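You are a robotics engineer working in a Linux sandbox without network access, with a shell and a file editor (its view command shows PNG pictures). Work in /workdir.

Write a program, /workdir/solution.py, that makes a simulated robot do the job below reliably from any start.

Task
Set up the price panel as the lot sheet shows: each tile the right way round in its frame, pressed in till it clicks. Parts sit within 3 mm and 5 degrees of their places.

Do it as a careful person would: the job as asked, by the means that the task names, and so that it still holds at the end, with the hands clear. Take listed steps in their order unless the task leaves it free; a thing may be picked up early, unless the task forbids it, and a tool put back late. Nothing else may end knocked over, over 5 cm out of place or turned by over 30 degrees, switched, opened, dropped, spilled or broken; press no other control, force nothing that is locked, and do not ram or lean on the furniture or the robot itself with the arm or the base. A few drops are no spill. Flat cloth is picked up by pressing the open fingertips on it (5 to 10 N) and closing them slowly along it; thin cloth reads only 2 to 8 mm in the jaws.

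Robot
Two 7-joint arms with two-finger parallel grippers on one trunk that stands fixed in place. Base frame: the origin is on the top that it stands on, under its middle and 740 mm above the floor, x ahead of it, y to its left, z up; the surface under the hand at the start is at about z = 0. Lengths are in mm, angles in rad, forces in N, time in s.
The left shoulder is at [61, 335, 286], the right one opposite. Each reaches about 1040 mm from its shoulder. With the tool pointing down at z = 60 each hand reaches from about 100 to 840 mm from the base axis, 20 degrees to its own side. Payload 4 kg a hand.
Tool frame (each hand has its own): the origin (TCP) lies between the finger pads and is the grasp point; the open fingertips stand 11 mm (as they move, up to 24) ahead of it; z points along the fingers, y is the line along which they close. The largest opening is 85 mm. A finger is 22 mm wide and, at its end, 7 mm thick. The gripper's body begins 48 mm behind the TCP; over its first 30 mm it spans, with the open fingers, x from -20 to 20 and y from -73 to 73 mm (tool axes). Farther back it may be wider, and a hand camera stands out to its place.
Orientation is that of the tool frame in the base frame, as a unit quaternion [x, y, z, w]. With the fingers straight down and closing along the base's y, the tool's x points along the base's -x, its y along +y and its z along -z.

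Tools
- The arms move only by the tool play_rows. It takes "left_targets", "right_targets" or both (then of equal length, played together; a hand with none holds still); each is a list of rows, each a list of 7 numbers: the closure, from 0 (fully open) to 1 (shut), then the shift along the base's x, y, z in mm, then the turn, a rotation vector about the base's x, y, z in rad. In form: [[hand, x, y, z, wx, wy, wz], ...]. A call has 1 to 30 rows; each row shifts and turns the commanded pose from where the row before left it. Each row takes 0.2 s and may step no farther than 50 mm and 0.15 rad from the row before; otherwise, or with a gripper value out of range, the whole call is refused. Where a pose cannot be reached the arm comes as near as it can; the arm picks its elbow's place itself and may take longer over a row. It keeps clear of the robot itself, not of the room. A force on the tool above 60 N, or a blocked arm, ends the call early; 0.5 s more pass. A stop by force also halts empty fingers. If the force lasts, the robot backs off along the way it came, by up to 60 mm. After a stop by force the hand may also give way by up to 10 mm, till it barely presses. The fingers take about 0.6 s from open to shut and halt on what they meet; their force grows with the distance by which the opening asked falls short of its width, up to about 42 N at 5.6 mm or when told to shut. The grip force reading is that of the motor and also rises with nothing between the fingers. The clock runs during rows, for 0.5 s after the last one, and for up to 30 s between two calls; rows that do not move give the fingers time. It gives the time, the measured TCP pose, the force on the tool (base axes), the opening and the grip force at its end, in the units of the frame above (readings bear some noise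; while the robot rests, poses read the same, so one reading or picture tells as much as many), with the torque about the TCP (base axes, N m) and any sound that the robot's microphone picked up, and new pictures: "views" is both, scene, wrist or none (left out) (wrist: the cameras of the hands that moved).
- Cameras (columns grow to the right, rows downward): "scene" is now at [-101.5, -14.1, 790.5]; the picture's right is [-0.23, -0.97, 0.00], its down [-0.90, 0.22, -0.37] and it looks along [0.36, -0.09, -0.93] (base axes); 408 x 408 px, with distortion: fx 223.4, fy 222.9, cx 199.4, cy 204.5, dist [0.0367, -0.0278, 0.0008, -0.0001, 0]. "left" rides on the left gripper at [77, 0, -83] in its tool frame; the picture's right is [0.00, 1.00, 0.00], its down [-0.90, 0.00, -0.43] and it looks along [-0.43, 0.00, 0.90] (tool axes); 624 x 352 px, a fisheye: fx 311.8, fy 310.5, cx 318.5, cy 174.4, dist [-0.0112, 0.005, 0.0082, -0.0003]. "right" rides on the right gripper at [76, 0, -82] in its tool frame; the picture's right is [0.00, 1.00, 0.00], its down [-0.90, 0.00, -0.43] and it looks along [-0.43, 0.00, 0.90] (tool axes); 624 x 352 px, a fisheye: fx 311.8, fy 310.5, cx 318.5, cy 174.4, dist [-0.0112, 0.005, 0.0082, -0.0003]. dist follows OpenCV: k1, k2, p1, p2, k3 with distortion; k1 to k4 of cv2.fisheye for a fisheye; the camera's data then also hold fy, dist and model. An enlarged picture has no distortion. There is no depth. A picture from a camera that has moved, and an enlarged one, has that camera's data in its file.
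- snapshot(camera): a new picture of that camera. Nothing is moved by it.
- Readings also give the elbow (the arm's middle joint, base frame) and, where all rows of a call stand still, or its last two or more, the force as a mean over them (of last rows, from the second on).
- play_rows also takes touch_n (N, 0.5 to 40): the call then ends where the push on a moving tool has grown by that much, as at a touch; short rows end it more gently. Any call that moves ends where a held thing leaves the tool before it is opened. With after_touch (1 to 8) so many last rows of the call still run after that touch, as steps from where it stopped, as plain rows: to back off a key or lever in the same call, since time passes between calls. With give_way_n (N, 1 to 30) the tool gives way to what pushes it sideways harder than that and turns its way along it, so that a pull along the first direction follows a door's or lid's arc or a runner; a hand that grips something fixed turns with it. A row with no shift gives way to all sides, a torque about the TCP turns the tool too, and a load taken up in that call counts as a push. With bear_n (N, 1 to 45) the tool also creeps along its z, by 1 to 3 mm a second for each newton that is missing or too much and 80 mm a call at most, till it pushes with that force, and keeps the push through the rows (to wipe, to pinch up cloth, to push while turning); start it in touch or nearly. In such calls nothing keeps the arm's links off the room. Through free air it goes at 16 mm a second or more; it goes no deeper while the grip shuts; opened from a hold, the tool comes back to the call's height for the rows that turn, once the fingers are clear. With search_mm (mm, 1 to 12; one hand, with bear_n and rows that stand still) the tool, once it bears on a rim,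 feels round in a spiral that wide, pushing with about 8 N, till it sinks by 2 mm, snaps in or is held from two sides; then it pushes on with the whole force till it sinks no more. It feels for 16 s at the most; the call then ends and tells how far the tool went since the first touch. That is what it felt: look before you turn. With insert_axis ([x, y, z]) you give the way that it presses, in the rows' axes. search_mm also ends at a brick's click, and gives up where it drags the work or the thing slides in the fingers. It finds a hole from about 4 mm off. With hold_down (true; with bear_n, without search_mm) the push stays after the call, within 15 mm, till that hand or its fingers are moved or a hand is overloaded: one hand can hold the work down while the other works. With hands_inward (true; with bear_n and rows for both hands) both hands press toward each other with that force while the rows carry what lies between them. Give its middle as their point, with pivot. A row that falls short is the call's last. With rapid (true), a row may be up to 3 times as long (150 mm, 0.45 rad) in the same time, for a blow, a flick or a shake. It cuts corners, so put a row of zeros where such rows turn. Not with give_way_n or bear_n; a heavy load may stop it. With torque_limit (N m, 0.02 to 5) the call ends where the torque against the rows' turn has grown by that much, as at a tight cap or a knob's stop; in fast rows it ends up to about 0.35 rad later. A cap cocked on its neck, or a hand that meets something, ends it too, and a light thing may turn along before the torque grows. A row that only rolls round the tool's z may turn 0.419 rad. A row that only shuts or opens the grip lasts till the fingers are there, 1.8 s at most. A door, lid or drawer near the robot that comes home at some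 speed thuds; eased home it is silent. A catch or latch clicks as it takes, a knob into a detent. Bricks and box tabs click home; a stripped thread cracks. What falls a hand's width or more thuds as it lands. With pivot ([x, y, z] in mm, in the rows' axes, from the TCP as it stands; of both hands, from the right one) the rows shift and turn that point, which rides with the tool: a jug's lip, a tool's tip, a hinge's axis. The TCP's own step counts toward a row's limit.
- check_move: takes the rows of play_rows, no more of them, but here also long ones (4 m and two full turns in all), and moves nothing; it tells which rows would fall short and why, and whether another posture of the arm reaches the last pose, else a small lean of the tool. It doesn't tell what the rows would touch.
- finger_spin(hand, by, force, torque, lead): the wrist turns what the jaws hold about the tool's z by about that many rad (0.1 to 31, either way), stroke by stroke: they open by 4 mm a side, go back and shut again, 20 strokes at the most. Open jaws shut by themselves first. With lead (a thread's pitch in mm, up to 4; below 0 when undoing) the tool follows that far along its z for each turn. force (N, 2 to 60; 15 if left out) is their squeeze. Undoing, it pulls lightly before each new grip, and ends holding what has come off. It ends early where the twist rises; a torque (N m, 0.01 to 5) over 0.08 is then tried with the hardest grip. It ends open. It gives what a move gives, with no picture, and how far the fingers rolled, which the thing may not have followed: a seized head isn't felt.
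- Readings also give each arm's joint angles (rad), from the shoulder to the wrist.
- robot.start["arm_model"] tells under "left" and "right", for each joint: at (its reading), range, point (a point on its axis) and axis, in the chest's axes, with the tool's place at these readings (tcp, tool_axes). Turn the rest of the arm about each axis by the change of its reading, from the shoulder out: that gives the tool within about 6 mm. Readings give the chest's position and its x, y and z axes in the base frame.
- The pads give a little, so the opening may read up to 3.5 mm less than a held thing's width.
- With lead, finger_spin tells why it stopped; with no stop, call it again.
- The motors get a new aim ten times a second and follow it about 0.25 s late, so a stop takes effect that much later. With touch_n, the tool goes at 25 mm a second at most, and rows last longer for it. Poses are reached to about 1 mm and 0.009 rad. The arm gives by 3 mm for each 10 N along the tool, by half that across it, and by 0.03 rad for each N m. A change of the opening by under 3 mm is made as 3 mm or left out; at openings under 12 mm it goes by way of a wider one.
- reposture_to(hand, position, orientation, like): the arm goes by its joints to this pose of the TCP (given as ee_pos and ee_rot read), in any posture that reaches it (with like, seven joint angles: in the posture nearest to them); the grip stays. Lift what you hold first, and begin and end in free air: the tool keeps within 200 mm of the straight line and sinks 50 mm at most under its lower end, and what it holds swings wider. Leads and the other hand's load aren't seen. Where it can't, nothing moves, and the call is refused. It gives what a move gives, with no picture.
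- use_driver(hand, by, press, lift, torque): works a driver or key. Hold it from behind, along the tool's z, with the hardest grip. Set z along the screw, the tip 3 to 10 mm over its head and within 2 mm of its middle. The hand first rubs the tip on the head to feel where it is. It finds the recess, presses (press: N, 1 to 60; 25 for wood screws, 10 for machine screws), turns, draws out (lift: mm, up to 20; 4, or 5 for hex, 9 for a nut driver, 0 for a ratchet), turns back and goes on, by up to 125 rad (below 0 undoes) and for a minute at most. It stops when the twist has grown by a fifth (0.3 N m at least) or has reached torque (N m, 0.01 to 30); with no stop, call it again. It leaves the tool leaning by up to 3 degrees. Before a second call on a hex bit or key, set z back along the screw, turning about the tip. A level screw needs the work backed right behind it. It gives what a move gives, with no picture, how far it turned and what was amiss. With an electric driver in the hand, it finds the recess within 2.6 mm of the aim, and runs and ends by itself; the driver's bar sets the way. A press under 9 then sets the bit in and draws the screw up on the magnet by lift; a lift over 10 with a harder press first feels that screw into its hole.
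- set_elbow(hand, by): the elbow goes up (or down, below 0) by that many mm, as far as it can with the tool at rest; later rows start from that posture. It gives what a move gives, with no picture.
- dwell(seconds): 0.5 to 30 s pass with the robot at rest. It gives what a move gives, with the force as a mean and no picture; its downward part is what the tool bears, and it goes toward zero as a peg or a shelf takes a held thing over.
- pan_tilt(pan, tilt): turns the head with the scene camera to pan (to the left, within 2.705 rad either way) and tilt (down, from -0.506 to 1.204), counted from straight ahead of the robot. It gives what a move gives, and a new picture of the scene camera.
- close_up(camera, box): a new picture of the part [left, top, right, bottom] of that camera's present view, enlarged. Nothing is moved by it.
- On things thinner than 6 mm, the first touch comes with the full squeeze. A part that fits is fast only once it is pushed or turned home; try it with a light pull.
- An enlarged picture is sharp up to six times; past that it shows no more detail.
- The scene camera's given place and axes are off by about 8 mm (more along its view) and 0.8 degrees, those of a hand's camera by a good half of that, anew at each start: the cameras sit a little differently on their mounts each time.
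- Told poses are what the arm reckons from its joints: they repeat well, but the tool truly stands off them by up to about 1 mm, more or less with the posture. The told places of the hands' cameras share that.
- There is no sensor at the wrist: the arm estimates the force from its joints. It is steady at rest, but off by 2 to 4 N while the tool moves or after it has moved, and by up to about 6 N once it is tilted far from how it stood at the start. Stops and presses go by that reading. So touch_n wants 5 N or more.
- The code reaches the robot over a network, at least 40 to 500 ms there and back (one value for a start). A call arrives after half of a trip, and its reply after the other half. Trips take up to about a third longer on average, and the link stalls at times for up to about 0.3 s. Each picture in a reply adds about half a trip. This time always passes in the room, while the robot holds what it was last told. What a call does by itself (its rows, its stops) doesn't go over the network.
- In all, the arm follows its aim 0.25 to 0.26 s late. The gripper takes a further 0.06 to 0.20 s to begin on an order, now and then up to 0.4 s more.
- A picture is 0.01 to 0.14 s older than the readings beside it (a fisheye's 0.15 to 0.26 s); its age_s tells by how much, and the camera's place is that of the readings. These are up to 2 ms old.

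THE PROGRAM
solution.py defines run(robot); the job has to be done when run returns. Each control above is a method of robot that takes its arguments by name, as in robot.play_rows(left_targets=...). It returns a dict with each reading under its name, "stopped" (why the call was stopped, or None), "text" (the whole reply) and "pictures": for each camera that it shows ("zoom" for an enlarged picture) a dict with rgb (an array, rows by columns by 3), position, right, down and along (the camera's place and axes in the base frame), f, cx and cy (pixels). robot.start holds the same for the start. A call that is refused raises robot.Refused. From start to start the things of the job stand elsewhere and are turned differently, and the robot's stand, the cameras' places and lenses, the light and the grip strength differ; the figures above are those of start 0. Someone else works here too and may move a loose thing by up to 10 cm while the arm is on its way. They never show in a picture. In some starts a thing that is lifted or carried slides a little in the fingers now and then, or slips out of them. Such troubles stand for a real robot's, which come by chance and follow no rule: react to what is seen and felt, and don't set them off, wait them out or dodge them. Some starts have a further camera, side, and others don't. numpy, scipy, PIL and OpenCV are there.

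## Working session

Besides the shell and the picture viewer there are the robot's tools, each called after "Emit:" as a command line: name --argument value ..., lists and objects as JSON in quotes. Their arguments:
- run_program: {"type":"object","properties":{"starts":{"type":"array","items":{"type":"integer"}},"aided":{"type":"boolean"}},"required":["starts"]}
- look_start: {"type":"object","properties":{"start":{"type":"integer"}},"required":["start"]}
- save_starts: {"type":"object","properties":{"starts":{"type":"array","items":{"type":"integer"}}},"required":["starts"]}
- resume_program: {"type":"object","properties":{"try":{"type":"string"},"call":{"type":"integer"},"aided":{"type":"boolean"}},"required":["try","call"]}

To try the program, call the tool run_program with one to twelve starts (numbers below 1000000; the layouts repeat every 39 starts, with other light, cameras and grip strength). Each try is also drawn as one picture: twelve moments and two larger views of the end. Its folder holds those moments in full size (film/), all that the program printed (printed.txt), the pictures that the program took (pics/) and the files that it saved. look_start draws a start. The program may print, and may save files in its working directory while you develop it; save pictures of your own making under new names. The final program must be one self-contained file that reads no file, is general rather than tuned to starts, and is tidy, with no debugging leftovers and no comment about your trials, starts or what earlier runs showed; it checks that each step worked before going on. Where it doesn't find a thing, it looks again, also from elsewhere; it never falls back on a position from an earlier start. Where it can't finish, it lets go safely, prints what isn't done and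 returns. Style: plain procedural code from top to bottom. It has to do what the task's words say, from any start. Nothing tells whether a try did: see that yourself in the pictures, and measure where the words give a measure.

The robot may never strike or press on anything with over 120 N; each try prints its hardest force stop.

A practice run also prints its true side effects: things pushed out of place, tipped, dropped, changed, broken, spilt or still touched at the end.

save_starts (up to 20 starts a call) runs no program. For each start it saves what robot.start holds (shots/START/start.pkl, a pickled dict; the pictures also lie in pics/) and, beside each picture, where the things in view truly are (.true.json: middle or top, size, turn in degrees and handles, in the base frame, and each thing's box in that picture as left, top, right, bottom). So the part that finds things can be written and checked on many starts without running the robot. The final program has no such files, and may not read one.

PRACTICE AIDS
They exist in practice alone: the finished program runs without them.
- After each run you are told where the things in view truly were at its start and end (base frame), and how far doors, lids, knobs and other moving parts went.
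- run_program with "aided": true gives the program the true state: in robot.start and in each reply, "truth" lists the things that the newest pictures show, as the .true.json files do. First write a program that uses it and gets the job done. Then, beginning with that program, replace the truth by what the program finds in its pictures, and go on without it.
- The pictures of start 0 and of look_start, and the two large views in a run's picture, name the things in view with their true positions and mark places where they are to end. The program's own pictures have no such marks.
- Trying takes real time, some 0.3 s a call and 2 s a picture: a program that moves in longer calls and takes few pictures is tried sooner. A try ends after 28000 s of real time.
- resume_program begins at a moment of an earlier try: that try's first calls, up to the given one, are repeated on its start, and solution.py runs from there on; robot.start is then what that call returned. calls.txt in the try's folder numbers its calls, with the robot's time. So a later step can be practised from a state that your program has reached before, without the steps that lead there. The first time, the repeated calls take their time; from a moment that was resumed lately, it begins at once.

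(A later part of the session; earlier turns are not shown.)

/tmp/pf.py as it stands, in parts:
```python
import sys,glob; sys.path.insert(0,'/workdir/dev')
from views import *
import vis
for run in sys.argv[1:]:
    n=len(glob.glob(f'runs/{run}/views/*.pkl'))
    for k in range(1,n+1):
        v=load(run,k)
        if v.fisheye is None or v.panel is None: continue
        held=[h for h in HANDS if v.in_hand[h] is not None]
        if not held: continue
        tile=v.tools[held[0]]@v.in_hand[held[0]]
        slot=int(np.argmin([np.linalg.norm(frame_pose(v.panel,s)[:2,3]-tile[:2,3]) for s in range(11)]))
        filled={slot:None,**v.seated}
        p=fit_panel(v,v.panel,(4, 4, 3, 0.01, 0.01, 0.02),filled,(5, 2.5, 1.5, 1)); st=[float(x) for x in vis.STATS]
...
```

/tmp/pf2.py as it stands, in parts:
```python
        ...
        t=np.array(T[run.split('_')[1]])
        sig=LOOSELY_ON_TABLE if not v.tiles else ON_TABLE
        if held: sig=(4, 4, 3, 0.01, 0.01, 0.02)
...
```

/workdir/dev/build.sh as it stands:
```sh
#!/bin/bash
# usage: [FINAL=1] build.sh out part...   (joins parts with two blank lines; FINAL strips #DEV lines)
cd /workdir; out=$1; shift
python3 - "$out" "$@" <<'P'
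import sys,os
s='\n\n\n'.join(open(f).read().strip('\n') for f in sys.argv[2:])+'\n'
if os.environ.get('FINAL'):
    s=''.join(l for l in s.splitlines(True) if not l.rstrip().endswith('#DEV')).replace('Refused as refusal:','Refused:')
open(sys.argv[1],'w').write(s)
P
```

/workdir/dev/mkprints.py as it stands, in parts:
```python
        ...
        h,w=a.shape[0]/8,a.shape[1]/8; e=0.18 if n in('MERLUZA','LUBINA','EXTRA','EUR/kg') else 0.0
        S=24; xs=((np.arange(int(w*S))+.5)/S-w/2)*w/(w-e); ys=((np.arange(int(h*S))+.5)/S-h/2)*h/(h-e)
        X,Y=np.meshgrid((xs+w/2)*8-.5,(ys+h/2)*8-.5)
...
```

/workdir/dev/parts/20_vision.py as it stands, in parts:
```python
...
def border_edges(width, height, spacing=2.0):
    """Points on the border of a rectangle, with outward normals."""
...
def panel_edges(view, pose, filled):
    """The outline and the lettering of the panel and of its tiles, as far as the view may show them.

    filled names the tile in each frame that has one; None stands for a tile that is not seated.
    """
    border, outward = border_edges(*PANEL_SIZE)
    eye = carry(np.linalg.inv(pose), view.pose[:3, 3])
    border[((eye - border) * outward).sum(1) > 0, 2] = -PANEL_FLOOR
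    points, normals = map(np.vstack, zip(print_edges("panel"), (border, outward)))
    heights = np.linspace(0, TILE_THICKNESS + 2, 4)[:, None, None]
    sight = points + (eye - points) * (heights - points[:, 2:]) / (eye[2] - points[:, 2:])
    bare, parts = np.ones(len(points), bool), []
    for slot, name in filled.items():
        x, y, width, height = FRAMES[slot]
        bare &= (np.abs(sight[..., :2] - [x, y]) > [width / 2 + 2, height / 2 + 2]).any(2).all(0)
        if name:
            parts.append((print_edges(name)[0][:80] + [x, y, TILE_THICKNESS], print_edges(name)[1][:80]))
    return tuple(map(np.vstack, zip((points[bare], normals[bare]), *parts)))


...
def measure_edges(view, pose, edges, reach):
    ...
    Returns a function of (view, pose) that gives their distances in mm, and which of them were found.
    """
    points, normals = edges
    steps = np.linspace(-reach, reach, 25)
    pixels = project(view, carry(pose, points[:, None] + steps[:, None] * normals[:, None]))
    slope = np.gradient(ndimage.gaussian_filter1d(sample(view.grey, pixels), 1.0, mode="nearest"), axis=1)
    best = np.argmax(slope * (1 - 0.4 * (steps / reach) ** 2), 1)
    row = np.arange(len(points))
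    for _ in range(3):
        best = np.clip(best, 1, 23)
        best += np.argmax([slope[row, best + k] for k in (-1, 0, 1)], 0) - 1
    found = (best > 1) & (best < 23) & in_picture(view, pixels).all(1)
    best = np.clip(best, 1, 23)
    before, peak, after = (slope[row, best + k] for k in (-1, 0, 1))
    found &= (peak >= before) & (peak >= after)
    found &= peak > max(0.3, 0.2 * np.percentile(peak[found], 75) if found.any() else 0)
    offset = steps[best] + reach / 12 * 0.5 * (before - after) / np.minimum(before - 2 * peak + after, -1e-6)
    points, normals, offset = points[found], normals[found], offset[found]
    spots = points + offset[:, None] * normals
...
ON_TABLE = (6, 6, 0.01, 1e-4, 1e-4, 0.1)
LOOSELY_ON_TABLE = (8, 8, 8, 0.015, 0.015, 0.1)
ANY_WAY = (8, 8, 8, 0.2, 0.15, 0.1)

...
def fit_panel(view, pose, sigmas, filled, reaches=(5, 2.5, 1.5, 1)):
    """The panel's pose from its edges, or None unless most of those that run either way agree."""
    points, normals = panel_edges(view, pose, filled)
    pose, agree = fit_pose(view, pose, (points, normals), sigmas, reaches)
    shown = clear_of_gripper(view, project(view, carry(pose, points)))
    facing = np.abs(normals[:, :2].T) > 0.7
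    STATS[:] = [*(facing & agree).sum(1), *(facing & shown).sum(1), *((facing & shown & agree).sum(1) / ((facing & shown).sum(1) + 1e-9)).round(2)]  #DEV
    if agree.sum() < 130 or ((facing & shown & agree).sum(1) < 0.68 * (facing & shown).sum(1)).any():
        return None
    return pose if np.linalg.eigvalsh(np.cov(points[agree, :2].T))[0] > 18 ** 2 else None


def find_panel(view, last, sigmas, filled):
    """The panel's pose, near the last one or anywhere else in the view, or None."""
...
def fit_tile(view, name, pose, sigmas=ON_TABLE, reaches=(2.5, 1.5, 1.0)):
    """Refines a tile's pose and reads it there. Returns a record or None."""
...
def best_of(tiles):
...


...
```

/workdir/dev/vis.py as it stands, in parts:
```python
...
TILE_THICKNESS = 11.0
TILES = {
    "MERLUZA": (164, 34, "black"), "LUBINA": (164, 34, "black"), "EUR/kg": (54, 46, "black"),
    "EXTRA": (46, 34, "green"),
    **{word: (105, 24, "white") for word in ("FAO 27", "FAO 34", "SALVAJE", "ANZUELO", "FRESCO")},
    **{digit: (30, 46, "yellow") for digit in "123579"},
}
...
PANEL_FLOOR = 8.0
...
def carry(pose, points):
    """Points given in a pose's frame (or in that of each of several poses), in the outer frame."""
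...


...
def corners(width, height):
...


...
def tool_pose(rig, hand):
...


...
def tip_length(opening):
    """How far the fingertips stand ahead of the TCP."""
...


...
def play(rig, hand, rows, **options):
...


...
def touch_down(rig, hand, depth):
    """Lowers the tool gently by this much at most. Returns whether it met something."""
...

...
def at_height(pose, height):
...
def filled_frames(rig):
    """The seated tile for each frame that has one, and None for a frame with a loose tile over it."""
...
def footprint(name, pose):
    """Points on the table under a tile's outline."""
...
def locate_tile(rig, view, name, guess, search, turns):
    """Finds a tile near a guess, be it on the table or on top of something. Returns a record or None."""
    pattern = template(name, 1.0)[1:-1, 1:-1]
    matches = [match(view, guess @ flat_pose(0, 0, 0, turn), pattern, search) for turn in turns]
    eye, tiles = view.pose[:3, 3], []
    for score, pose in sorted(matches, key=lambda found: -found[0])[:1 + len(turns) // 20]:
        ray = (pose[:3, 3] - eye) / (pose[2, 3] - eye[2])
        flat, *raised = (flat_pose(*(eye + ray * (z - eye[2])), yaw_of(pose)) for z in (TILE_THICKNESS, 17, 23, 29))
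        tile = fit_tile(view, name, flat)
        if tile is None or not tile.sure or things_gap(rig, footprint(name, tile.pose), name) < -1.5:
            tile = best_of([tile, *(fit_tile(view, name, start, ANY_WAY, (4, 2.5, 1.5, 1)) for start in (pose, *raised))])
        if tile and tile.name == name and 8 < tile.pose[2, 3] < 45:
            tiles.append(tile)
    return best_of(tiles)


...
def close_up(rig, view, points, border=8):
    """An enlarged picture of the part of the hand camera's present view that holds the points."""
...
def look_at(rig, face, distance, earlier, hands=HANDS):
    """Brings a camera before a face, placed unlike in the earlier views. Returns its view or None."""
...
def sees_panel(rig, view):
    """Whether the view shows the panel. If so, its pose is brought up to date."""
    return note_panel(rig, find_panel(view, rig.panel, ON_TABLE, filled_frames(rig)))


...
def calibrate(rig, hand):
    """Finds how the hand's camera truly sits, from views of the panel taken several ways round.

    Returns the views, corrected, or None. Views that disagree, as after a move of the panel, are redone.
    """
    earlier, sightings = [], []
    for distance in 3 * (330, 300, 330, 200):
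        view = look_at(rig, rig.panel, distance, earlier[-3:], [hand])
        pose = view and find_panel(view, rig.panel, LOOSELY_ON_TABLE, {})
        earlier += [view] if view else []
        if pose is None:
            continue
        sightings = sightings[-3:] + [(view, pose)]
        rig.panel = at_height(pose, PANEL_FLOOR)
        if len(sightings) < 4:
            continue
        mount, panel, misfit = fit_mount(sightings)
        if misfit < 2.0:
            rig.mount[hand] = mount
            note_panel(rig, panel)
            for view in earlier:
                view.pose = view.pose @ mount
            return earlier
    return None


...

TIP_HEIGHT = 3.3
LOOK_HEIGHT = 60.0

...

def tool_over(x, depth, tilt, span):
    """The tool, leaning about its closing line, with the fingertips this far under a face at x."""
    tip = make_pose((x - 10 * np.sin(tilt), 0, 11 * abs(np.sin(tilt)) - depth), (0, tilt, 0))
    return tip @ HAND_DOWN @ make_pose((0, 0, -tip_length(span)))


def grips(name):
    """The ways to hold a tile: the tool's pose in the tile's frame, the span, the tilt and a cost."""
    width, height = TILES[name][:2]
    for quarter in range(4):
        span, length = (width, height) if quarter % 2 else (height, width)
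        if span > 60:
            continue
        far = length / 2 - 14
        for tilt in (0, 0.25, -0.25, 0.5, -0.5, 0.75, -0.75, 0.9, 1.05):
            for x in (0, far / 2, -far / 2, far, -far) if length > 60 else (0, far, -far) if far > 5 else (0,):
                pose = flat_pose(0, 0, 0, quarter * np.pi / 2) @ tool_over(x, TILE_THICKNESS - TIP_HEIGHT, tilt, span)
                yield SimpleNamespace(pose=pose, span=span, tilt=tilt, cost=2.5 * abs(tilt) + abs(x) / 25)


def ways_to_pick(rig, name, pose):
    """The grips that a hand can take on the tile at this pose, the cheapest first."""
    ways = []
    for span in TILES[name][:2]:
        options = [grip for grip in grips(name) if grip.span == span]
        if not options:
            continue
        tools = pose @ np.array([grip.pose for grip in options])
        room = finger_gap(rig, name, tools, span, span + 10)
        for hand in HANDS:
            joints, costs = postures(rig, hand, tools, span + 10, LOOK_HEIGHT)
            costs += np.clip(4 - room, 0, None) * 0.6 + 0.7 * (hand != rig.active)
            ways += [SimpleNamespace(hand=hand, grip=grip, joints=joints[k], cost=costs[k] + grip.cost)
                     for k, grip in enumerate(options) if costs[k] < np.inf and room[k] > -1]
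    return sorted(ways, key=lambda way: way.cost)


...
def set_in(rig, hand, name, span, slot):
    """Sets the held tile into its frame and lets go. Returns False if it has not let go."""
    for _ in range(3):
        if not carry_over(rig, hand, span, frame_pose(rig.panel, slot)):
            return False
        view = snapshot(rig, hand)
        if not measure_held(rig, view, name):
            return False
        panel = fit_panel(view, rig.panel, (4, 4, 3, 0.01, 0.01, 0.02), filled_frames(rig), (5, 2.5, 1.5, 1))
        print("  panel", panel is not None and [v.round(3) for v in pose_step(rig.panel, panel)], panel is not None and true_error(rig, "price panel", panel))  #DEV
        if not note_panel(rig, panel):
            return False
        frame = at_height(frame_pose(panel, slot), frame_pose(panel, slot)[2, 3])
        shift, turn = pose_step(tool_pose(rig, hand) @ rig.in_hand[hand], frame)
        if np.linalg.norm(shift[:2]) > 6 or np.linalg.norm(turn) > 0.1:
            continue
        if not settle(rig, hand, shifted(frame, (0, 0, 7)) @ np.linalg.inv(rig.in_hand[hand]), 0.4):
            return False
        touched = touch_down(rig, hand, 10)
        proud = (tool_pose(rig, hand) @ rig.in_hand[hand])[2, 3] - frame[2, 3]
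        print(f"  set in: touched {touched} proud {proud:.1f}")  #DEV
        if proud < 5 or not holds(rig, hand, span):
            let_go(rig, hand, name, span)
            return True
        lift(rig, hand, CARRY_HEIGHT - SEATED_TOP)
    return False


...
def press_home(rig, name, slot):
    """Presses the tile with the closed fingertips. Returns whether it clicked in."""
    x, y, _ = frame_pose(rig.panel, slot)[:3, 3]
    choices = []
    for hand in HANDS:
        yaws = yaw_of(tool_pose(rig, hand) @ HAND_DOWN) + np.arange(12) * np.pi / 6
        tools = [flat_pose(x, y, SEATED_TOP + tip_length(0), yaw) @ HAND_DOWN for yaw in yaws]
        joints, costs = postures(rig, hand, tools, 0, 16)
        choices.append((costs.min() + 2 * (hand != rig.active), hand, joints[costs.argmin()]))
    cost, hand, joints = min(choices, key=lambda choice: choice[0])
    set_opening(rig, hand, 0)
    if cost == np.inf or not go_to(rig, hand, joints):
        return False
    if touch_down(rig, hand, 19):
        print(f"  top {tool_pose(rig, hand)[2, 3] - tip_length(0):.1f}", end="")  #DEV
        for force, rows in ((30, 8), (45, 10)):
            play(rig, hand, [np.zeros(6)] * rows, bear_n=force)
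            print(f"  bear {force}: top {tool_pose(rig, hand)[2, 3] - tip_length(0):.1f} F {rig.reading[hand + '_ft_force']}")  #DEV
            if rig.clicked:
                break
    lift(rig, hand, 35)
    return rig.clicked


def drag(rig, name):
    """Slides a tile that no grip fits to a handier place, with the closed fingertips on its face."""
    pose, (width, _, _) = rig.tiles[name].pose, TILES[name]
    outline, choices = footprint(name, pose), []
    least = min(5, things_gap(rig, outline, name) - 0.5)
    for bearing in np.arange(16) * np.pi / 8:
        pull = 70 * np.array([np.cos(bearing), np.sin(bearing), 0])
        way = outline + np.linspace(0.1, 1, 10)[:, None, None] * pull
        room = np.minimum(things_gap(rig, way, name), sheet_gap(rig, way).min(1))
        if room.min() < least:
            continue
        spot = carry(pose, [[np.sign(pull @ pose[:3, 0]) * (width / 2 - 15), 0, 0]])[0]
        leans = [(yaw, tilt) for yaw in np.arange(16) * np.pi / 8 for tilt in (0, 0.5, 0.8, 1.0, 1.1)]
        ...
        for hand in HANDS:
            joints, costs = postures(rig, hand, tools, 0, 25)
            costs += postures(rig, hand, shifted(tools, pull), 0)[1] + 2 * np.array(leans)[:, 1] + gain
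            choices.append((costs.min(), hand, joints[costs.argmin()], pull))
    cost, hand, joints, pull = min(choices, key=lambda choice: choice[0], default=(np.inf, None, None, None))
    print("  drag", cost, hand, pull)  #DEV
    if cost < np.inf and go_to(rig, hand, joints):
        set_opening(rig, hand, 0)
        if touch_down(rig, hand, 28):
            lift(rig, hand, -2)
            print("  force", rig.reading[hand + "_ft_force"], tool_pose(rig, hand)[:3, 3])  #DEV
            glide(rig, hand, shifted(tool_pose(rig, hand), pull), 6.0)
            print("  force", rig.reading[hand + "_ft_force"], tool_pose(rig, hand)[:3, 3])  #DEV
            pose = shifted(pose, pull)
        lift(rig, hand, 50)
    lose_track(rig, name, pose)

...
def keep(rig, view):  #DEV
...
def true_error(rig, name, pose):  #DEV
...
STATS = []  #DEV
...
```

```bash
cd /workdir && python - <<'E'
p='dev/parts/20_vision.py'; s=open(p).read()
s=s.replace('''    bare, parts = np.ones(len(points), bool), []
''','''    small_print = (np.abs(points[:, :2]) < [120, 80]).all(1)
    bare, parts = ~small_print | (np.linalg.norm(eye - points, axis=1) < 230), []
''')
s=s.replace("< 0.68 * (facing & shown).sum(1)).any()","< 0.6 * (facing & shown).sum(1)).any()")
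s=s.replace("LOOSELY_ON_TABLE = (8, 8, 8, 0.015, 0.015, 0.1)\n","NEARLY_ON_TABLE = (6, 6, 3, 0.01, 0.01, 0.05)\nLOOSELY_ON_TABLE = (8, 8, 8, 0.015, 0.015, 0.1)\n")
open(p,'w').write(s)
p='dev/parts/40_look.py'; s=open(p).read()
s=s.replace("find_panel(view, rig.panel, ON_TABLE, filled_frames(rig))","find_panel(view, rig.panel, NEARLY_ON_TABLE, filled_frames(rig))")
open(p,'w').write(s)
E
dev/build.sh dev/vis.py dev/parts/[0-9]*; sed -i 's/else ON_TABLE/else NEARLY_ON_TABLE/; s/<0.8 or/<0.75 or/' /tmp/pf2.py
python /tmp/pf2.py 011_start0 011_start10 011_start27 011_start8;  python /tmp/pf.py 011_start10 011_start27 011_start8 | cut -c1-220 | python -c "
import sys,re
for l in sys.stdin:
    st=eval(re.search(r'\[.*?\]',l).group(0))
    if min(st[4:])<0.8 or not l.strip().endswith('[]') or min(st[:2])<120: print(l,end='')"
```

```text
011_start0 8 dist 300.0 [ 301.8 -182.6   -2.5] [379.0, 390.0, 250.0, 219.0, 0.73, 0.81]
011_start0 10 dist 194.0 None [175.0, 232.0, 361.0, 570.0, 0.21, 0.29]
011_start0 12 dist 300.0 [ 299.2 -183.8    0.3] [280.0, 164.0, 183.0, 129.0, 0.74, 0.95]
011_start0 14 dist 199.0 None [153.0, 228.0, 366.0, 580.0, 0.15, 0.28]
011_start0 18 dist 199.0 None [136.0, 197.0, 381.0, 613.0, 0.12, 0.25]
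011_start0 false [(0.3, 4, (12, 0), False), (0.3, 10, (0, 12), False), (0.31, 4, (-23, 0), False), (0.37, 16, (-12, 0), False), (0.73, 6, (0, 12), True), (0.76, 2, (0, 12), True)]
011_start10 2 dist 487.0 [395.5  61.1   2.6] [352.0, 322.0, 442.0, 427.0, 0.74, 0.74]
011_start10 5 dist 330.0 [396.8  64.4   5.1] [423.0, 365.0, 377.0, 482.0, 0.84, 0.64]
011_start10 6 dist 201.0 None [117.0, 204.0, 464.0, 315.0, 0.22, 0.34]
011_start10 7 dist 337.0 [404.   69.7  11.3] [337.0, 352.0, 357.0, 495.0, 0.65, 0.6]
011_start10 11 dist 200.0 None [293.0, 136.0, 445.0, 558.0, 0.44, 0.19]
011_start10 12 dist 331.0 [396.9  66.5   3.4] [419.0, 388.0, 233.0, 340.0, 0.91, 0.74]
011_start10 57 dist 462.0 None [182.0, 152.0, 33.0, 6.0, 0.82, 0.5]
011_start10 90 dist 334.0 None [121.0, 309.0, 611.0, 755.0, 0.19, 0.39]
011_start10 94 dist 334.0 None [120.0, 333.0, 611.0, 763.0, 0.18, 0.42]
011_start10 false [(0.4, 16, (0, -12), False), (0.41, 28, (-12, 0), False), (0.43, 8, (0, 12), False), (0.43, 22, (0, 12), False), (0.52, 12, (0, -12), False), (0.75, 14, (12, 0), True)]
011_start27 3 dist 734.0 [243.9  -0.8  14.4] [242.0, 240.0, 0.0, 0.0, 0.0, 0.0]
011_start27 7 dist 201.0 [250.8  16.   19.4] [666.0, 659.0, 292.0, 303.0, 0.87, 0.67]
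011_start27 15 dist 200.0 None [187.0, 216.0, 444.0, 549.0, 0.23, 0.22]
011_start27 17 dist 313.0 None [277.0, 422.0, 283.0, 420.0, 0.97, 1.0]
011_start27 66 dist 236.0 [248.6  13.4   9.8] [391.0, 454.0, 198.0, 121.0, 0.86, 0.73]
011_start27 67 dist 231.0 [248.6  13.4   9.7] [510.0, 546.0, 235.0, 176.0, 0.85, 0.73]
011_start27 68 dist 237.0 [248.8  13.5   9.7] [542.0, 596.0, 229.0, 176.0, 0.75, 0.71]
011_start27 69 dist 236.0 [248.4  13.7   9.9] [431.0, 487.0, 200.0, 129.0, 0.89, 0.69]
011_start27 false [(0.76, 14, (0, -12), True), (0.83, 32, (0, 12), True), (0.9, 8, (0, -12), True), (0.93, 6, (0, 12), True), (0.93, 10, (0, 12), True), (0.95, 16, (-12, 0), True)]
011_start8 4 dist 331.0 [ 272.8 -108.5   12.3] [407.0, 409.0, 377.0, 493.0, 0.81, 0.71]
011_start8 41 dist 542.0 [ 276.2 -108.3    8.3] [80.0, 87.0, 0.0, 0.0, 0.0, 0.0]
011_start8 42 dist 284.0 [ 273.7 -107.1    8.1] [459.0, 627.0, 388.0, 456.0, 0.73, 0.97]
011_start8 false [(0.39, 10, (12, 0), False), (0.4, 32, (-12, 0), False), (0.42, 24, (0, 12), False), (0.46, 32, (-23, 0), False), (0.5, 24, (0, -12), False), (0.51, 12, (12, 0), False)]
011_start10 88 slot 1 9 False [101.0, 128.0, 347.0, 364.0, 0.27, 0.32] [((-23, 0), [280.0, 230.0, 0.93, 0.9])]
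011_start10 92 slot 1 9 False [85.0, 114.0, 347.0, 362.0, 0.24, 0.28] [((-23, 0), [281.0, 232.0, 0.94, 0.92])]
011_start27 53 slot 1 7 True [302.0, 310.0, 264.0, 329.0, 0.95, 0.79] []
011_start27 56 slot 10 7 True [190.0, 225.0, 165.0, 219.0, 0.73, 0.8] []
011_start27 70 slot 1 10 True [262.0, 200.0, 137.0, 39.0, 0.99, 0.79] []
```

```bash
cd /workdir && python - <<'E'
p='dev/parts/20_vision.py'; s=open(p).read()
s=s.replace('''    if agree.sum() < 130 or ((facing & shown & agree).sum(1) < 0.6 * (facing & shown).sum(1)).any():
        return None
''','''    confirmed, expected = (facing & shown & agree).sum(1), (facing & shown).sum(1)
    if agree.sum() < 130 or confirmed.sum() < 50 or (confirmed < 0.6 * expected).any():
        return None
''')
open(p,'w').write(s)

p='dev/mkprints.py'; s=open(p).read()
s=s.replace("S=24; xs=((np.arange(int(w*S))+.5)/S-w/2)*w/(w-e); ys=((np.arange(int(h*S))+.5)/S-h/2)*h/(h-e)",
"k_={'9':1.011,'ANZUELO':1.006,'MERLUZA':1.005,'SALVAJE':1.005,'FAO 27':1.005,'2':1.005,'5':1.001}.get(n,1.003); S=24; xs=((np.arange(int(w*S))+.5)/S-w/2)*w/(w-e)/k_; ys=((np.arange(int(h*S))+.5)/S-h/2)*h/(h-e)/k_")
open(p,'w').write(s)

p='dev/parts/40_look.py'; s=open(p).read()
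a=s.index('    earlier, sightings = [], []\n    for distance in 3 *'); b=s.index('        mount, panel, misfit = fit_mount')
s=s[:a]+'''    earlier, sightings = [], []
    for _ in range(10):
        view = look_at(rig, rig.panel, 320, earlier[-3:], [hand])
        if view is None:
            continue
        earlier.append(view)
        pose = find_panel(view, rig.panel, LOOSELY_ON_TABLE, {})
        if pose is None:
            continue
        sightings = sightings[-2:] + [(view, pose)]
        rig.panel = at_height(pose, PANEL_FLOOR)
        if len(sightings) < 3:
            continue
'''+s[b:]
s=s.replace('''        if tile and tile.name == name and 8 < tile.pose[2, 3] < 45:
            tiles.append(tile)
    return best_of(tiles)
''','''        if tile and tile.name == name and 5 < tile.pose[2, 3] < 45:
            tiles.append(tile)
    tile = best_of(tiles)
    if tile and abs(tile.pose[2, 3] - TILE_THICKNESS) > 0.1:
        zoom = close_up(rig, view, carry(tile.pose, corners(*TILES[name][:2])), 10)
        keep(rig, zoom)  #DEV
        tile = fit_tile(zoom, name, tile.pose, ANY_WAY, (2.5, 1.5, 1, 1))
    return tile if tile and tile.name == name else None
''')
open(p,'w').write(s)

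p='dev/parts/50_plan.py'; s=open(p).read()
s=s.replace("TIP_HEIGHT = 3.3\n","")
s=s.replace("def grips(name):","def grips(name, depth):").replace("tool_over(x, TILE_THICKNESS - TIP_HEIGHT, tilt, span)","tool_over(x, depth, tilt, span)")
s=s.replace("    ways = []\n    for span in TILES[name][:2]:\n        options = [grip for grip in grips(name) if","    ways, depth = [], 7.7 if pose[2, 3] < TILE_THICKNESS + 3 else 6.0\n    for span in TILES[name][:2]:\n        options = [grip for grip in grips(name, depth) if")
open(p,'w').write(s)

p='dev/parts/60_job.py'; s=open(p).read()
s=s.replace('''        panel = fit_panel(view, rig.panel, (4, 4, 3, 0.01, 0.01, 0.02), filled_frames(rig), (5, 2.5, 1.5, 1))
''','''        panel = find_panel(view, rig.panel, NEARLY_ON_TABLE, {**filled_frames(rig), slot: None})
''').replace('''true_error(rig, "price panel", panel))''','''true_error(rig, "price panel", panel), STATS[4:])''')
s=s.replace("touched = touch_down(rig, hand, 10)","touched = touch_down(rig, hand, 12)")
s=s.replace('''    if touch_down(rig, hand, 19):
        print(f"  top {tool_pose(rig, hand)[2, 3] - tip_length(0):.1f}", end="")  #DEV
        for force, rows in ((30, 8), (45, 10)):
            play(rig, hand, [np.zeros(6)] * rows, bear_n=force)
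            print(f"  bear {force}: top {tool_pose(rig, hand)[2, 3] - tip_length(0):.1f} F {rig.reading[hand + '_ft_force']}")  #DEV
            if rig.clicked:
                break
''','''    if touch_down(rig, hand, 25):
        print(f"  top {tool_pose(rig, hand)[2, 3] - tip_length(0):.1f}", end="")  #DEV
        for force in (30, 45):
            if not rig.clicked:
                play(rig, hand, [np.zeros(6)] * 9, bear_n=force)
                print(f"  bear {force}: top {tool_pose(rig, hand)[2, 3] - tip_length(0):.1f} F {rig.reading[hand + '_ft_force']}")  #DEV
        if not rig.clicked:
            play(rig, hand, [(0, 0, -0.6, 0, 0, 0)] * 5 + [np.zeros(6)] * 2)
            print(f"  push: top {tool_pose(rig, hand)[2, 3] - tip_length(0):.1f} F {rig.reading[hand + '_ft_force']}")  #DEV
    else: print("  no touch")  #DEV
''')
s=s.replace('''    outline, choices = footprint(name, pose), []
''','''    outline, choices = carry(pose, border_edges(*TILES[name][:2], 6.0)[0] - [0, 0, TILE_THICKNESS - 2]), []
''')
s=s.replace("if touch_down(rig, hand, 28):","if touch_down(rig, hand, 34):")
s=s.replace('''    for _ in range(3):
        waiting = [slot for slot in wanted if slot not in rig.seated]
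''','''    if ONLY: wanted = {s: n for s, n in wanted.items() if n in ONLY}  #DEV
    for _ in range(3):
        waiting = [slot for slot in wanted if slot not in rig.seated]
''')
open(p,'w').write(s)
open('dev/parts/80_dev.py','a').write("ONLY = []  #DEV\n")
E
python dev/mkprints.py; dev/build.sh dev/vis.py dev/parts/[0-9]*; python /tmp/held.py 011_start27 011_start8 | tail -1
dev/build.sh solution.py dev/parts/[0-9]*; sed -i 's/^ONLY = \[\]/ONLY = ["FAO 27", "EXTRA"]/' solution.py
```

```text
261 lines
rms 1.5176945278066796 0.4963659237030886 mean -0.11382829419648767
```

Emit:
run_program --starts '[10,19]' --aided true

```text
start 10: the program ran to its end; ended at 689 s after 378 calls; force stops 0; side effects: none; picture: runs/012_start10/film.png
truly, at the start (base frame, mm): price panel middle [400.0, 68.0, 6.0], turned -89.0 degrees; hake tile middle [723.0, 50.0, 6.0], turned 177.0 degrees; grade tile middle [179.0, -244.0, 6.0], turned 116.0 degrees; northern zone tile middle [982.0, 9.0, 6.0], turned -71.0 degrees; wild caught tile middle [632.0, -104.0, 6.0], turned -138.0 degrees; line caught tile middle [833.0, -146.0, 6.0], turned 47.0 degrees; fresh tile middle [605.0, -10.0, 6.0], turned 168.0 degrees; number one tile middle [173.0, -6.0, 6.0], turned 72.0 degrees; number two tile middle [183.0, 217.0, 6.0], turned 93.0 degrees; number nine tile middle [243.0, 25.0, 6.0], turned -177.0 degrees; number five tile middle [227.0, 152.0, 6.0], turned -174.0 degrees; unit tile middle [287.0, -114.0, 6.0], turned -23.0 degrees; lot sheet middle [518.0, -294.0, 133.0], turned 178.0 degrees; sea bass tile middle [690.0, 125.0, 6.0], turned -180.0 degrees; number seven tile middle [160.0, 120.0, 6.0], turned -178.0 degrees
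truly, at the end (base frame, mm): price panel middle [399.0, 68.0, 6.0], turned -89.0 degrees; hake tile middle [723.0, 50.0, 6.0], turned 177.0 degrees; grade tile middle [469.0, -19.0, 14.0], turned -89.0 degrees; northern zone tile middle [419.0, 127.0, 14.0], turned -89.0 degrees; wild caught tile middle [632.0, -104.0, 6.0], turned -138.0 degrees; line caught tile middle [833.0, -146.0, 6.0], turned 47.0 degrees; fresh tile middle [605.0, -10.0, 6.0], turned 168.0 degrees; number one tile middle [173.0, -6.0, 6.0], turned 72.0 degrees; number two tile middle [183.0, 217.0, 6.0], turned 93.0 degrees; number nine tile middle [243.0, 25.0, 6.0], turned -177.0 degrees; number five tile middle [227.0, 152.0, 6.0], turned -174.0 degrees; unit tile middle [287.0, -114.0, 6.0], turned -23.0 degrees; sea bass tile middle [690.0, 125.0, 6.0], turned -180.0 degrees; number seven tile middle [160.0, 120.0, 6.0], turned -178.0 degrees; number three tile middle [80.0, 35.0, 6.0], turned 179.0 degrees; lot sheet middle [518.0, -294.0, 133.0], turned 178.0 degrees
16.5   9.7  11. ] [ 0. -0.  1.] ERR [-0.5, -0.3, -0.0] -0.0 tilt 0
FAO 27 t=534.3 at [917.  10.  11.] None
  drag 15.040868672255508 left [-64.67156728  26.78784027   0.        ]
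  look left at [917.  10.  11.] cost 0.9 t=547.1
[v44]  found [916.   10.5  11. ] [ 0. -0.  1.] ERR [-1.0, -0.5, -0.0] 0.1 tilt 0
FAO 27 t=549.8 at [916.  11.  11.] None
  drag 15.09254099577923 left [-64.67156728  26.78784027   0.        ]
  look left at [916.  11.  11.] cost 0.9 t=563.5
[v45]  found [915.4  11.1  11. ] [0. 0. 1.] ERR [-0.6, 0.1, -0.0] -0.0 tilt 0
FAO 27 t=566.1 at [915.  11.  11.] None
  drag 15.236532767590592 left [-64.67156728  26.78784027   0.        ]
  force [-0.9, -0.3, 3.6] [892.8  45.9  34.1]
  force [1.7, -0.5, 3.7] [828.5  72.1  34.2]
EXTRA t=581.9 at [ 202. -305.   11.] ('left', 34, 0, 1.6, False)
    path left 2
[v46]  seen 0.99 off [1.2 0.2 0. ] [ 0.  0. -0.] room 156.2 ERR [0.4, 0.4, 0.0] -0.5 tilt 0
  grip True gap 34.0 at [-0.2 -0.4 -0.1]
    path left 3
    settled by [-0.3  0.2 -0.1]
[v47][v48]  held 499/1 [ 0.17 -0.83  1.1 ] [ 0.  0. -0.] ERR [-1.6, 0.1, 0.8] -0.0 tilt 0
  panel [array([-1.346,  1.243,  0.505]), array([-0.   , -0.007,  0.001])] ERR [-2.2, -0.1, 0.5] 0.2 tilt 0 [1.0, 0.86]
  set in: touched True proud 1.7
  top 19.6     626.6 None ['heard: snap']
  bear 30: top 18.3 F [-9.6, 8.2, 30.8]
  look left at [851.  38.  11.] cost 0.9 t=635.5
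[v49]  found [855.8  34.4  11. ] [ 0. -0.  1.] ERR [-0.2, 0.4, -0.0] 0.1 tilt 0
FAO 27 t=638.2 at [856.  34.  11.] ('left', 24, 0.75, 4.7, False)
[v50]  seen 0.99 off [ 0.4  0.2 -0. ] [ 0.   0.  -0.1] room 25.9 ERR [0.2, 0.6, -0.0] -0.0 tilt 0
  grip True gap 24.0 at [0.3 0.6 0.1]
[v51][v52]  held 482/1 [-0.25  1.17 -0.36] [0. 0. 0.] ERR [-0.2, -0.8, 0.4] -0.6 tilt 0
  panel [array([ 1.45 , -0.945,  0.853]), array([ 0.001,  0.   , -0.002])] ERR [-0.8, -1.1, 0.9] 0.0 tilt 0 [0.82, 0.87]
  set in: touched True proud 1.2
    path left 2
  top 19.7     681.5 None ['heard: snap']
  bear 30: top 18.3 F [-7.4, 5.0, 31.2]
  look left at [399.  67.   8.] cost 0.2 t=685.5
[v53]   EXTRA: (0.99, [0.4, -0.5])   FAO 27: (0.98, [0.0, 0.3])
Not done: frame 1 could not be read on the sheet; frame 4 could not be read on the sheet; frame 5 could not be read on the sheet; frame 6 could not be read on the sheet; frame 7 could not be read on the sheet; frame 8 could not be read on the sheet; frame 9 could not be read on the sheet; frame 10 could not be read on the sheet; frame 11 could not be read on the sheet
t 688.4

start 19: the program ran to its end; ended at 246 s after 124 calls; force stops 0; side effects: none; picture: runs/012_start19/film.png
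truly, at the start (base frame, mm): price panel middle [440.0, 25.0, 6.0], turned 180.0 degrees; hake tile middle [678.0, 43.0, 6.0], turned -180.0 degrees; grade tile middle [144.0, -76.0, 6.0], turned -168.0 degrees; northern zone tile middle [908.0, -12.0, 6.0], turned -72.0 degrees; wild caught tile middle [616.0, -90.0, 6.0], turned -108.0 degrees; line caught tile middle [786.0, -178.0, 6.0], turned 115.0 degrees; fresh tile middle [694.0, -47.0, 6.0], turned 63.0 degrees; number one tile middle [107.0, 125.0, 6.0], turned -2.0 degrees; number two tile middle [140.0, 40.0, 6.0], turned 145.0 degrees; number nine tile middle [227.0, 82.0, 6.0], turned 151.0 degrees; number five tile middle [325.0, 255.0, 6.0], turned 92.0 degrees; unit tile middle [234.0, 5.0, 6.0], turned -163.0 degrees; lot sheet middle [465.0, -318.0, 133.0], turned 175.0 degrees; sea bass tile middle [690.0, 125.0, 6.0], turned -180.0 degrees
truly, at the end (base frame, mm): price panel middle [440.0, 25.0, 6.0], turned 180.0 degrees; hake tile middle [678.0, 43.0, 6.0], turned -180.0 degrees; grade tile middle [352.0, -43.0, 14.0], turned 180.0 degrees; northern zone tile middle [499.0, 4.0, 14.0], turned 180.0 degrees; wild caught tile middle [616.0, -90.0, 6.0], turned -108.0 degrees; line caught tile middle [786.0, -178.0, 6.0], turned 115.0 degrees; fresh tile middle [694.0, -47.0, 6.0], turned 63.0 degrees; number one tile middle [107.0, 125.0, 6.0], turned -2.0 degrees; number two tile middle [140.0, 40.0, 6.0], turned 145.0 degrees; number nine tile middle [227.0, 82.0, 6.0], turned 151.0 degrees; number five tile middle [325.0, 255.0, 6.0], turned 92.0 degrees; unit tile middle [234.0, 5.0, 6.0], turned -163.0 degrees; sea bass tile middle [690.0, 125.0, 6.0], turned -180.0 degrees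; number seven tile middle [160.0, 120.0, 6.0], turned -178.0 degrees; lot sheet middle [465.0, -318.0, 133.0], turned 175.0 degrees; number three tile middle [80.0, 35.0, 6.0], turned 179.0 degrees
0.96 True ERR [1.9, 1.7, 0.0] 0.3 tilt 0
   ANZUELO [ 790. -178.] 0.95 True ERR [4.5, 0.1, -0.0] 0.6 tilt 0
EXTRA t=69.3 at [141. -77.  11.] ('left', 46, 0, 1.5, False)
[v10]  seen 0.99 off [2.8 1.7 0. ] [0.  0.  0.2] room 45.3 ERR [-0.3, 0.2, 0.0] 0.6 tilt 0
  grip True gap 45.9 at [-0.6  0.1  0.7]
[v11][v12]  held 499/1 [ 0.5  -0.05  0.91] [-0.  0. -0.] ERR [-0.4, 0.7, 0.4] 0.3 tilt 0
  panel [array([0.831, 0.205, 0.731]), array([ 0.001,  0.003, -0.005])] ERR [0.5, 0.4, 0.7] -0.1 tilt 0 [1.0, 0.73]
  set in: touched True proud 1.2
  top 20.2     124.4 None ['heard: snap']
  bear 30: top 18.7 F [-6.4, 9.0, 29.2]
FAO 27 t=125.6 at [912. -12.  11.] None
  drag 13.153056076660036 left [-70.   0.   0.]
    path left 2
  look left at [912. -12.  11.] cost 0.9 t=140.9
[v13]  found [908.8 -11.2  11. ] [ 0. -0.  1.] ERR [0.8, 0.8, -0.0] -0.6 tilt 0
FAO 27 t=144.0 at [909. -11.  11.] None
  drag 12.908719742939054 left [-70.   0.   0.]
  force [0.5, -0.5, 1.1] [888.8  28.1  35. ]
  force [0.8, 0.6, 2.0] [819.7  28.9  35.1]
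  look left at [839. -11.  11.] cost 1.0 t=163.6
[v14]  found [844.9 -10.9  11. ] [0. 0. 1.] ERR [-0.1, 1.1, -0.0] 0.2 tilt 0
FAO 27 t=166.7 at [845. -11.  11.] ('left', 24, 0.75, 4.7, array([516., 220.]))
    settled by [-0.1  0.  -0.4]
[v15]  seen 0.99 off [-0.2  0.1  0. ] [0.  0.  0.4] room 54.0 ERR [-0.3, 1.2, 0.0] 0.6 tilt 0
  grip True gap 24.1 at [-0.5 -0.1  0.2]
    path left 3
  laid True [515.7 220.2  11.1]
FAO 27 t=201.4 at [516. 220.  11.] ('left', 24, 0, 0.5, False)
[v16]  seen 0.99 off [-0.8  0.8  0. ] [ 0.  -0.  -0.2] room 50.9 ERR [-0.1, 0.9, 0.0] -0.2 tilt 0
  grip True gap 24.1 at [0.4 0.1 0.2]
    settled by [0.9 0.2 1.1]
[v17][v18]  held 500/1 [ 0.78 -1.06  0.83] [ 0. -0.  0.] ERR [-0.6, 1.3, 0.3] 0.3 tilt 0
  panel [array([-0.78 ,  0.659,  0.394]), array([-0.001, -0.001, -0.   ])] ERR [-0.3, 1.0, 0.4] -0.1 tilt 0 [0.97, 0.96]
  set in: touched True proud 1.4
  top 19.8     237.8 None ['heard: snap']
  bear 30: top 18.8 F [-10.0, 7.4, 29.8]
  look left at [440.  26.   8.] cost 0.2 t=242.0
[v19]   EXTRA: (0.99, [-0.6, -0.3])   FAO 27: (0.99, [0.4, -0.1])
Not done: frame 1 could not be read on the sheet; frame 4 could not be read on the sheet; frame 5 could not be read on the sheet; frame 6 could not be read on the sheet; frame 7 could not be read on the sheet; frame 8 could not be read on the sheet; frame 9 could not be read on the sheet; frame 10 could not be read on the sheet; frame 11 could not be read on the sheet
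t 245.1
```

```bash
cd /workdir; grep -n "drag\|force\|found\|mount" runs/012_start10/printed.txt | cut -c1-150 | head -70; ls runs/012_start10 runs/012_start10/film | head -40
```

```text
5:[v5]  mount [ 2.29  -3.437 -1.53  -0.004  0.005 -0.006] [0.43, 0.43, 0.57]
10:[v8]  mount [ 3.07   3.92  -2.067 -0.     0.004  0.009] [0.36, 0.48, 0.47]
70:[v24]  found [ 202.5 -302.9   11. ] [-0.  0.  1.] ERR [-0.5, -0.9, 0.0] 0.3 tilt 0
75:    refused left [ 1.24  1.06 -0.27  0.96  0.26  1.16  2.74] [ 0.69  0.05 -0.43  1.39 -0.34  0.88  0.88] it found no way there; nothing moved
116:  drag 17.699798140770504 left [-70.   0.   0.]
118:[v39]  found [981.2   8.8  11. ] [ 0. -0.  1.] ERR [-0.8, -0.2, -0.0] -0.4 tilt 0
120:  drag 16.67876901989749 left [-70.   0.   0.]
122:[v40]  found [980.8   8.8  11. ] [ 0. -0.  1.] ERR [-0.2, -0.2, -0.0] -0.3 tilt 0
124:  drag 16.67179642894293 left [-70.   0.   0.]
126:[v41]  found [980.4   8.4  11. ] [ 0. -0.  1.] ERR [-0.6, -0.6, -0.0] -0.2 tilt 0
128:  drag 16.649498460286946 left [-70.   0.   0.]
130:[v42]  found [979.8   9.   11. ] [ 0. -0.  1.] ERR [-1.2, 0.0, -0.0] -0.2 tilt 0
132:  drag 16.631216917226997 left [-70.   0.   0.]
133:  force [-0.9, -0.5, 3.7] [958.9  48.6  33.9]
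134:  force [1.2, 0.0, 2.8] [889.6  48.9  34. ]
136:[v43]  found [916.5   9.7  11. ] [ 0. -0.  1.] ERR [-0.5, -0.3, -0.0] -0.0 tilt 0
138:  drag 15.040868672255508 left [-64.67156728  26.78784027   0.        ]
140:[v44]  found [916.   10.5  11. ] [ 0. -0.  1.] ERR [-1.0, -0.5, -0.0] 0.1 tilt 0
142:  drag 15.09254099577923 left [-64.67156728  26.78784027   0.        ]
144:[v45]  found [915.4  11.1  11. ] [0. 0. 1.] ERR [-0.6, 0.1, -0.0] -0.0 tilt 0
146:  drag 15.236532767590592 left [-64.67156728  26.78784027   0.        ]
147:  force [-0.9, -0.3, 3.6] [892.8  45.9  34.1]
148:  force [1.7, -0.5, 3.7] [828.5  72.1  34.2]
161:[v49]  found [855.8  34.4  11. ] [ 0. -0.  1.] ERR [-0.2, 0.4, -0.0] 0.1 tilt 0
runs/012_start10:
calls.txt
film
film.png
pics
printed.txt
solution.py
views

runs/012_start10/film:
00_0s.png
01_27s.png
02_70s.png
03_95s.png
04_120s.png
05_170s.png
06_214s.png
07_300s.png
08_377s.png
09_467s.png
10_644s.png
11_689s.png
```

```bash
cd /workdir && wc -l dev/parts/* && ls runs | tail -20
```

```text
    45 dev/parts/00_head.py
    58 dev/parts/10_geom.py
   368 dev/parts/20_vision.py
   373 dev/parts/30_arms.py
   337 dev/parts/40_look.py
   109 dev/parts/50_plan.py
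   303 dev/parts/60_job.py
    21 dev/parts/80_dev.py
   261 dev/parts/90_prints.py
  1875 total
002_start1
004_start0
005_start0
006_start0
007_start0
008_start0
008_start10
009_start10
010_start0
010_start10
010_start27
010_start8
011_start0
011_start10
011_start27
011_start8
012_start10
012_start19
```

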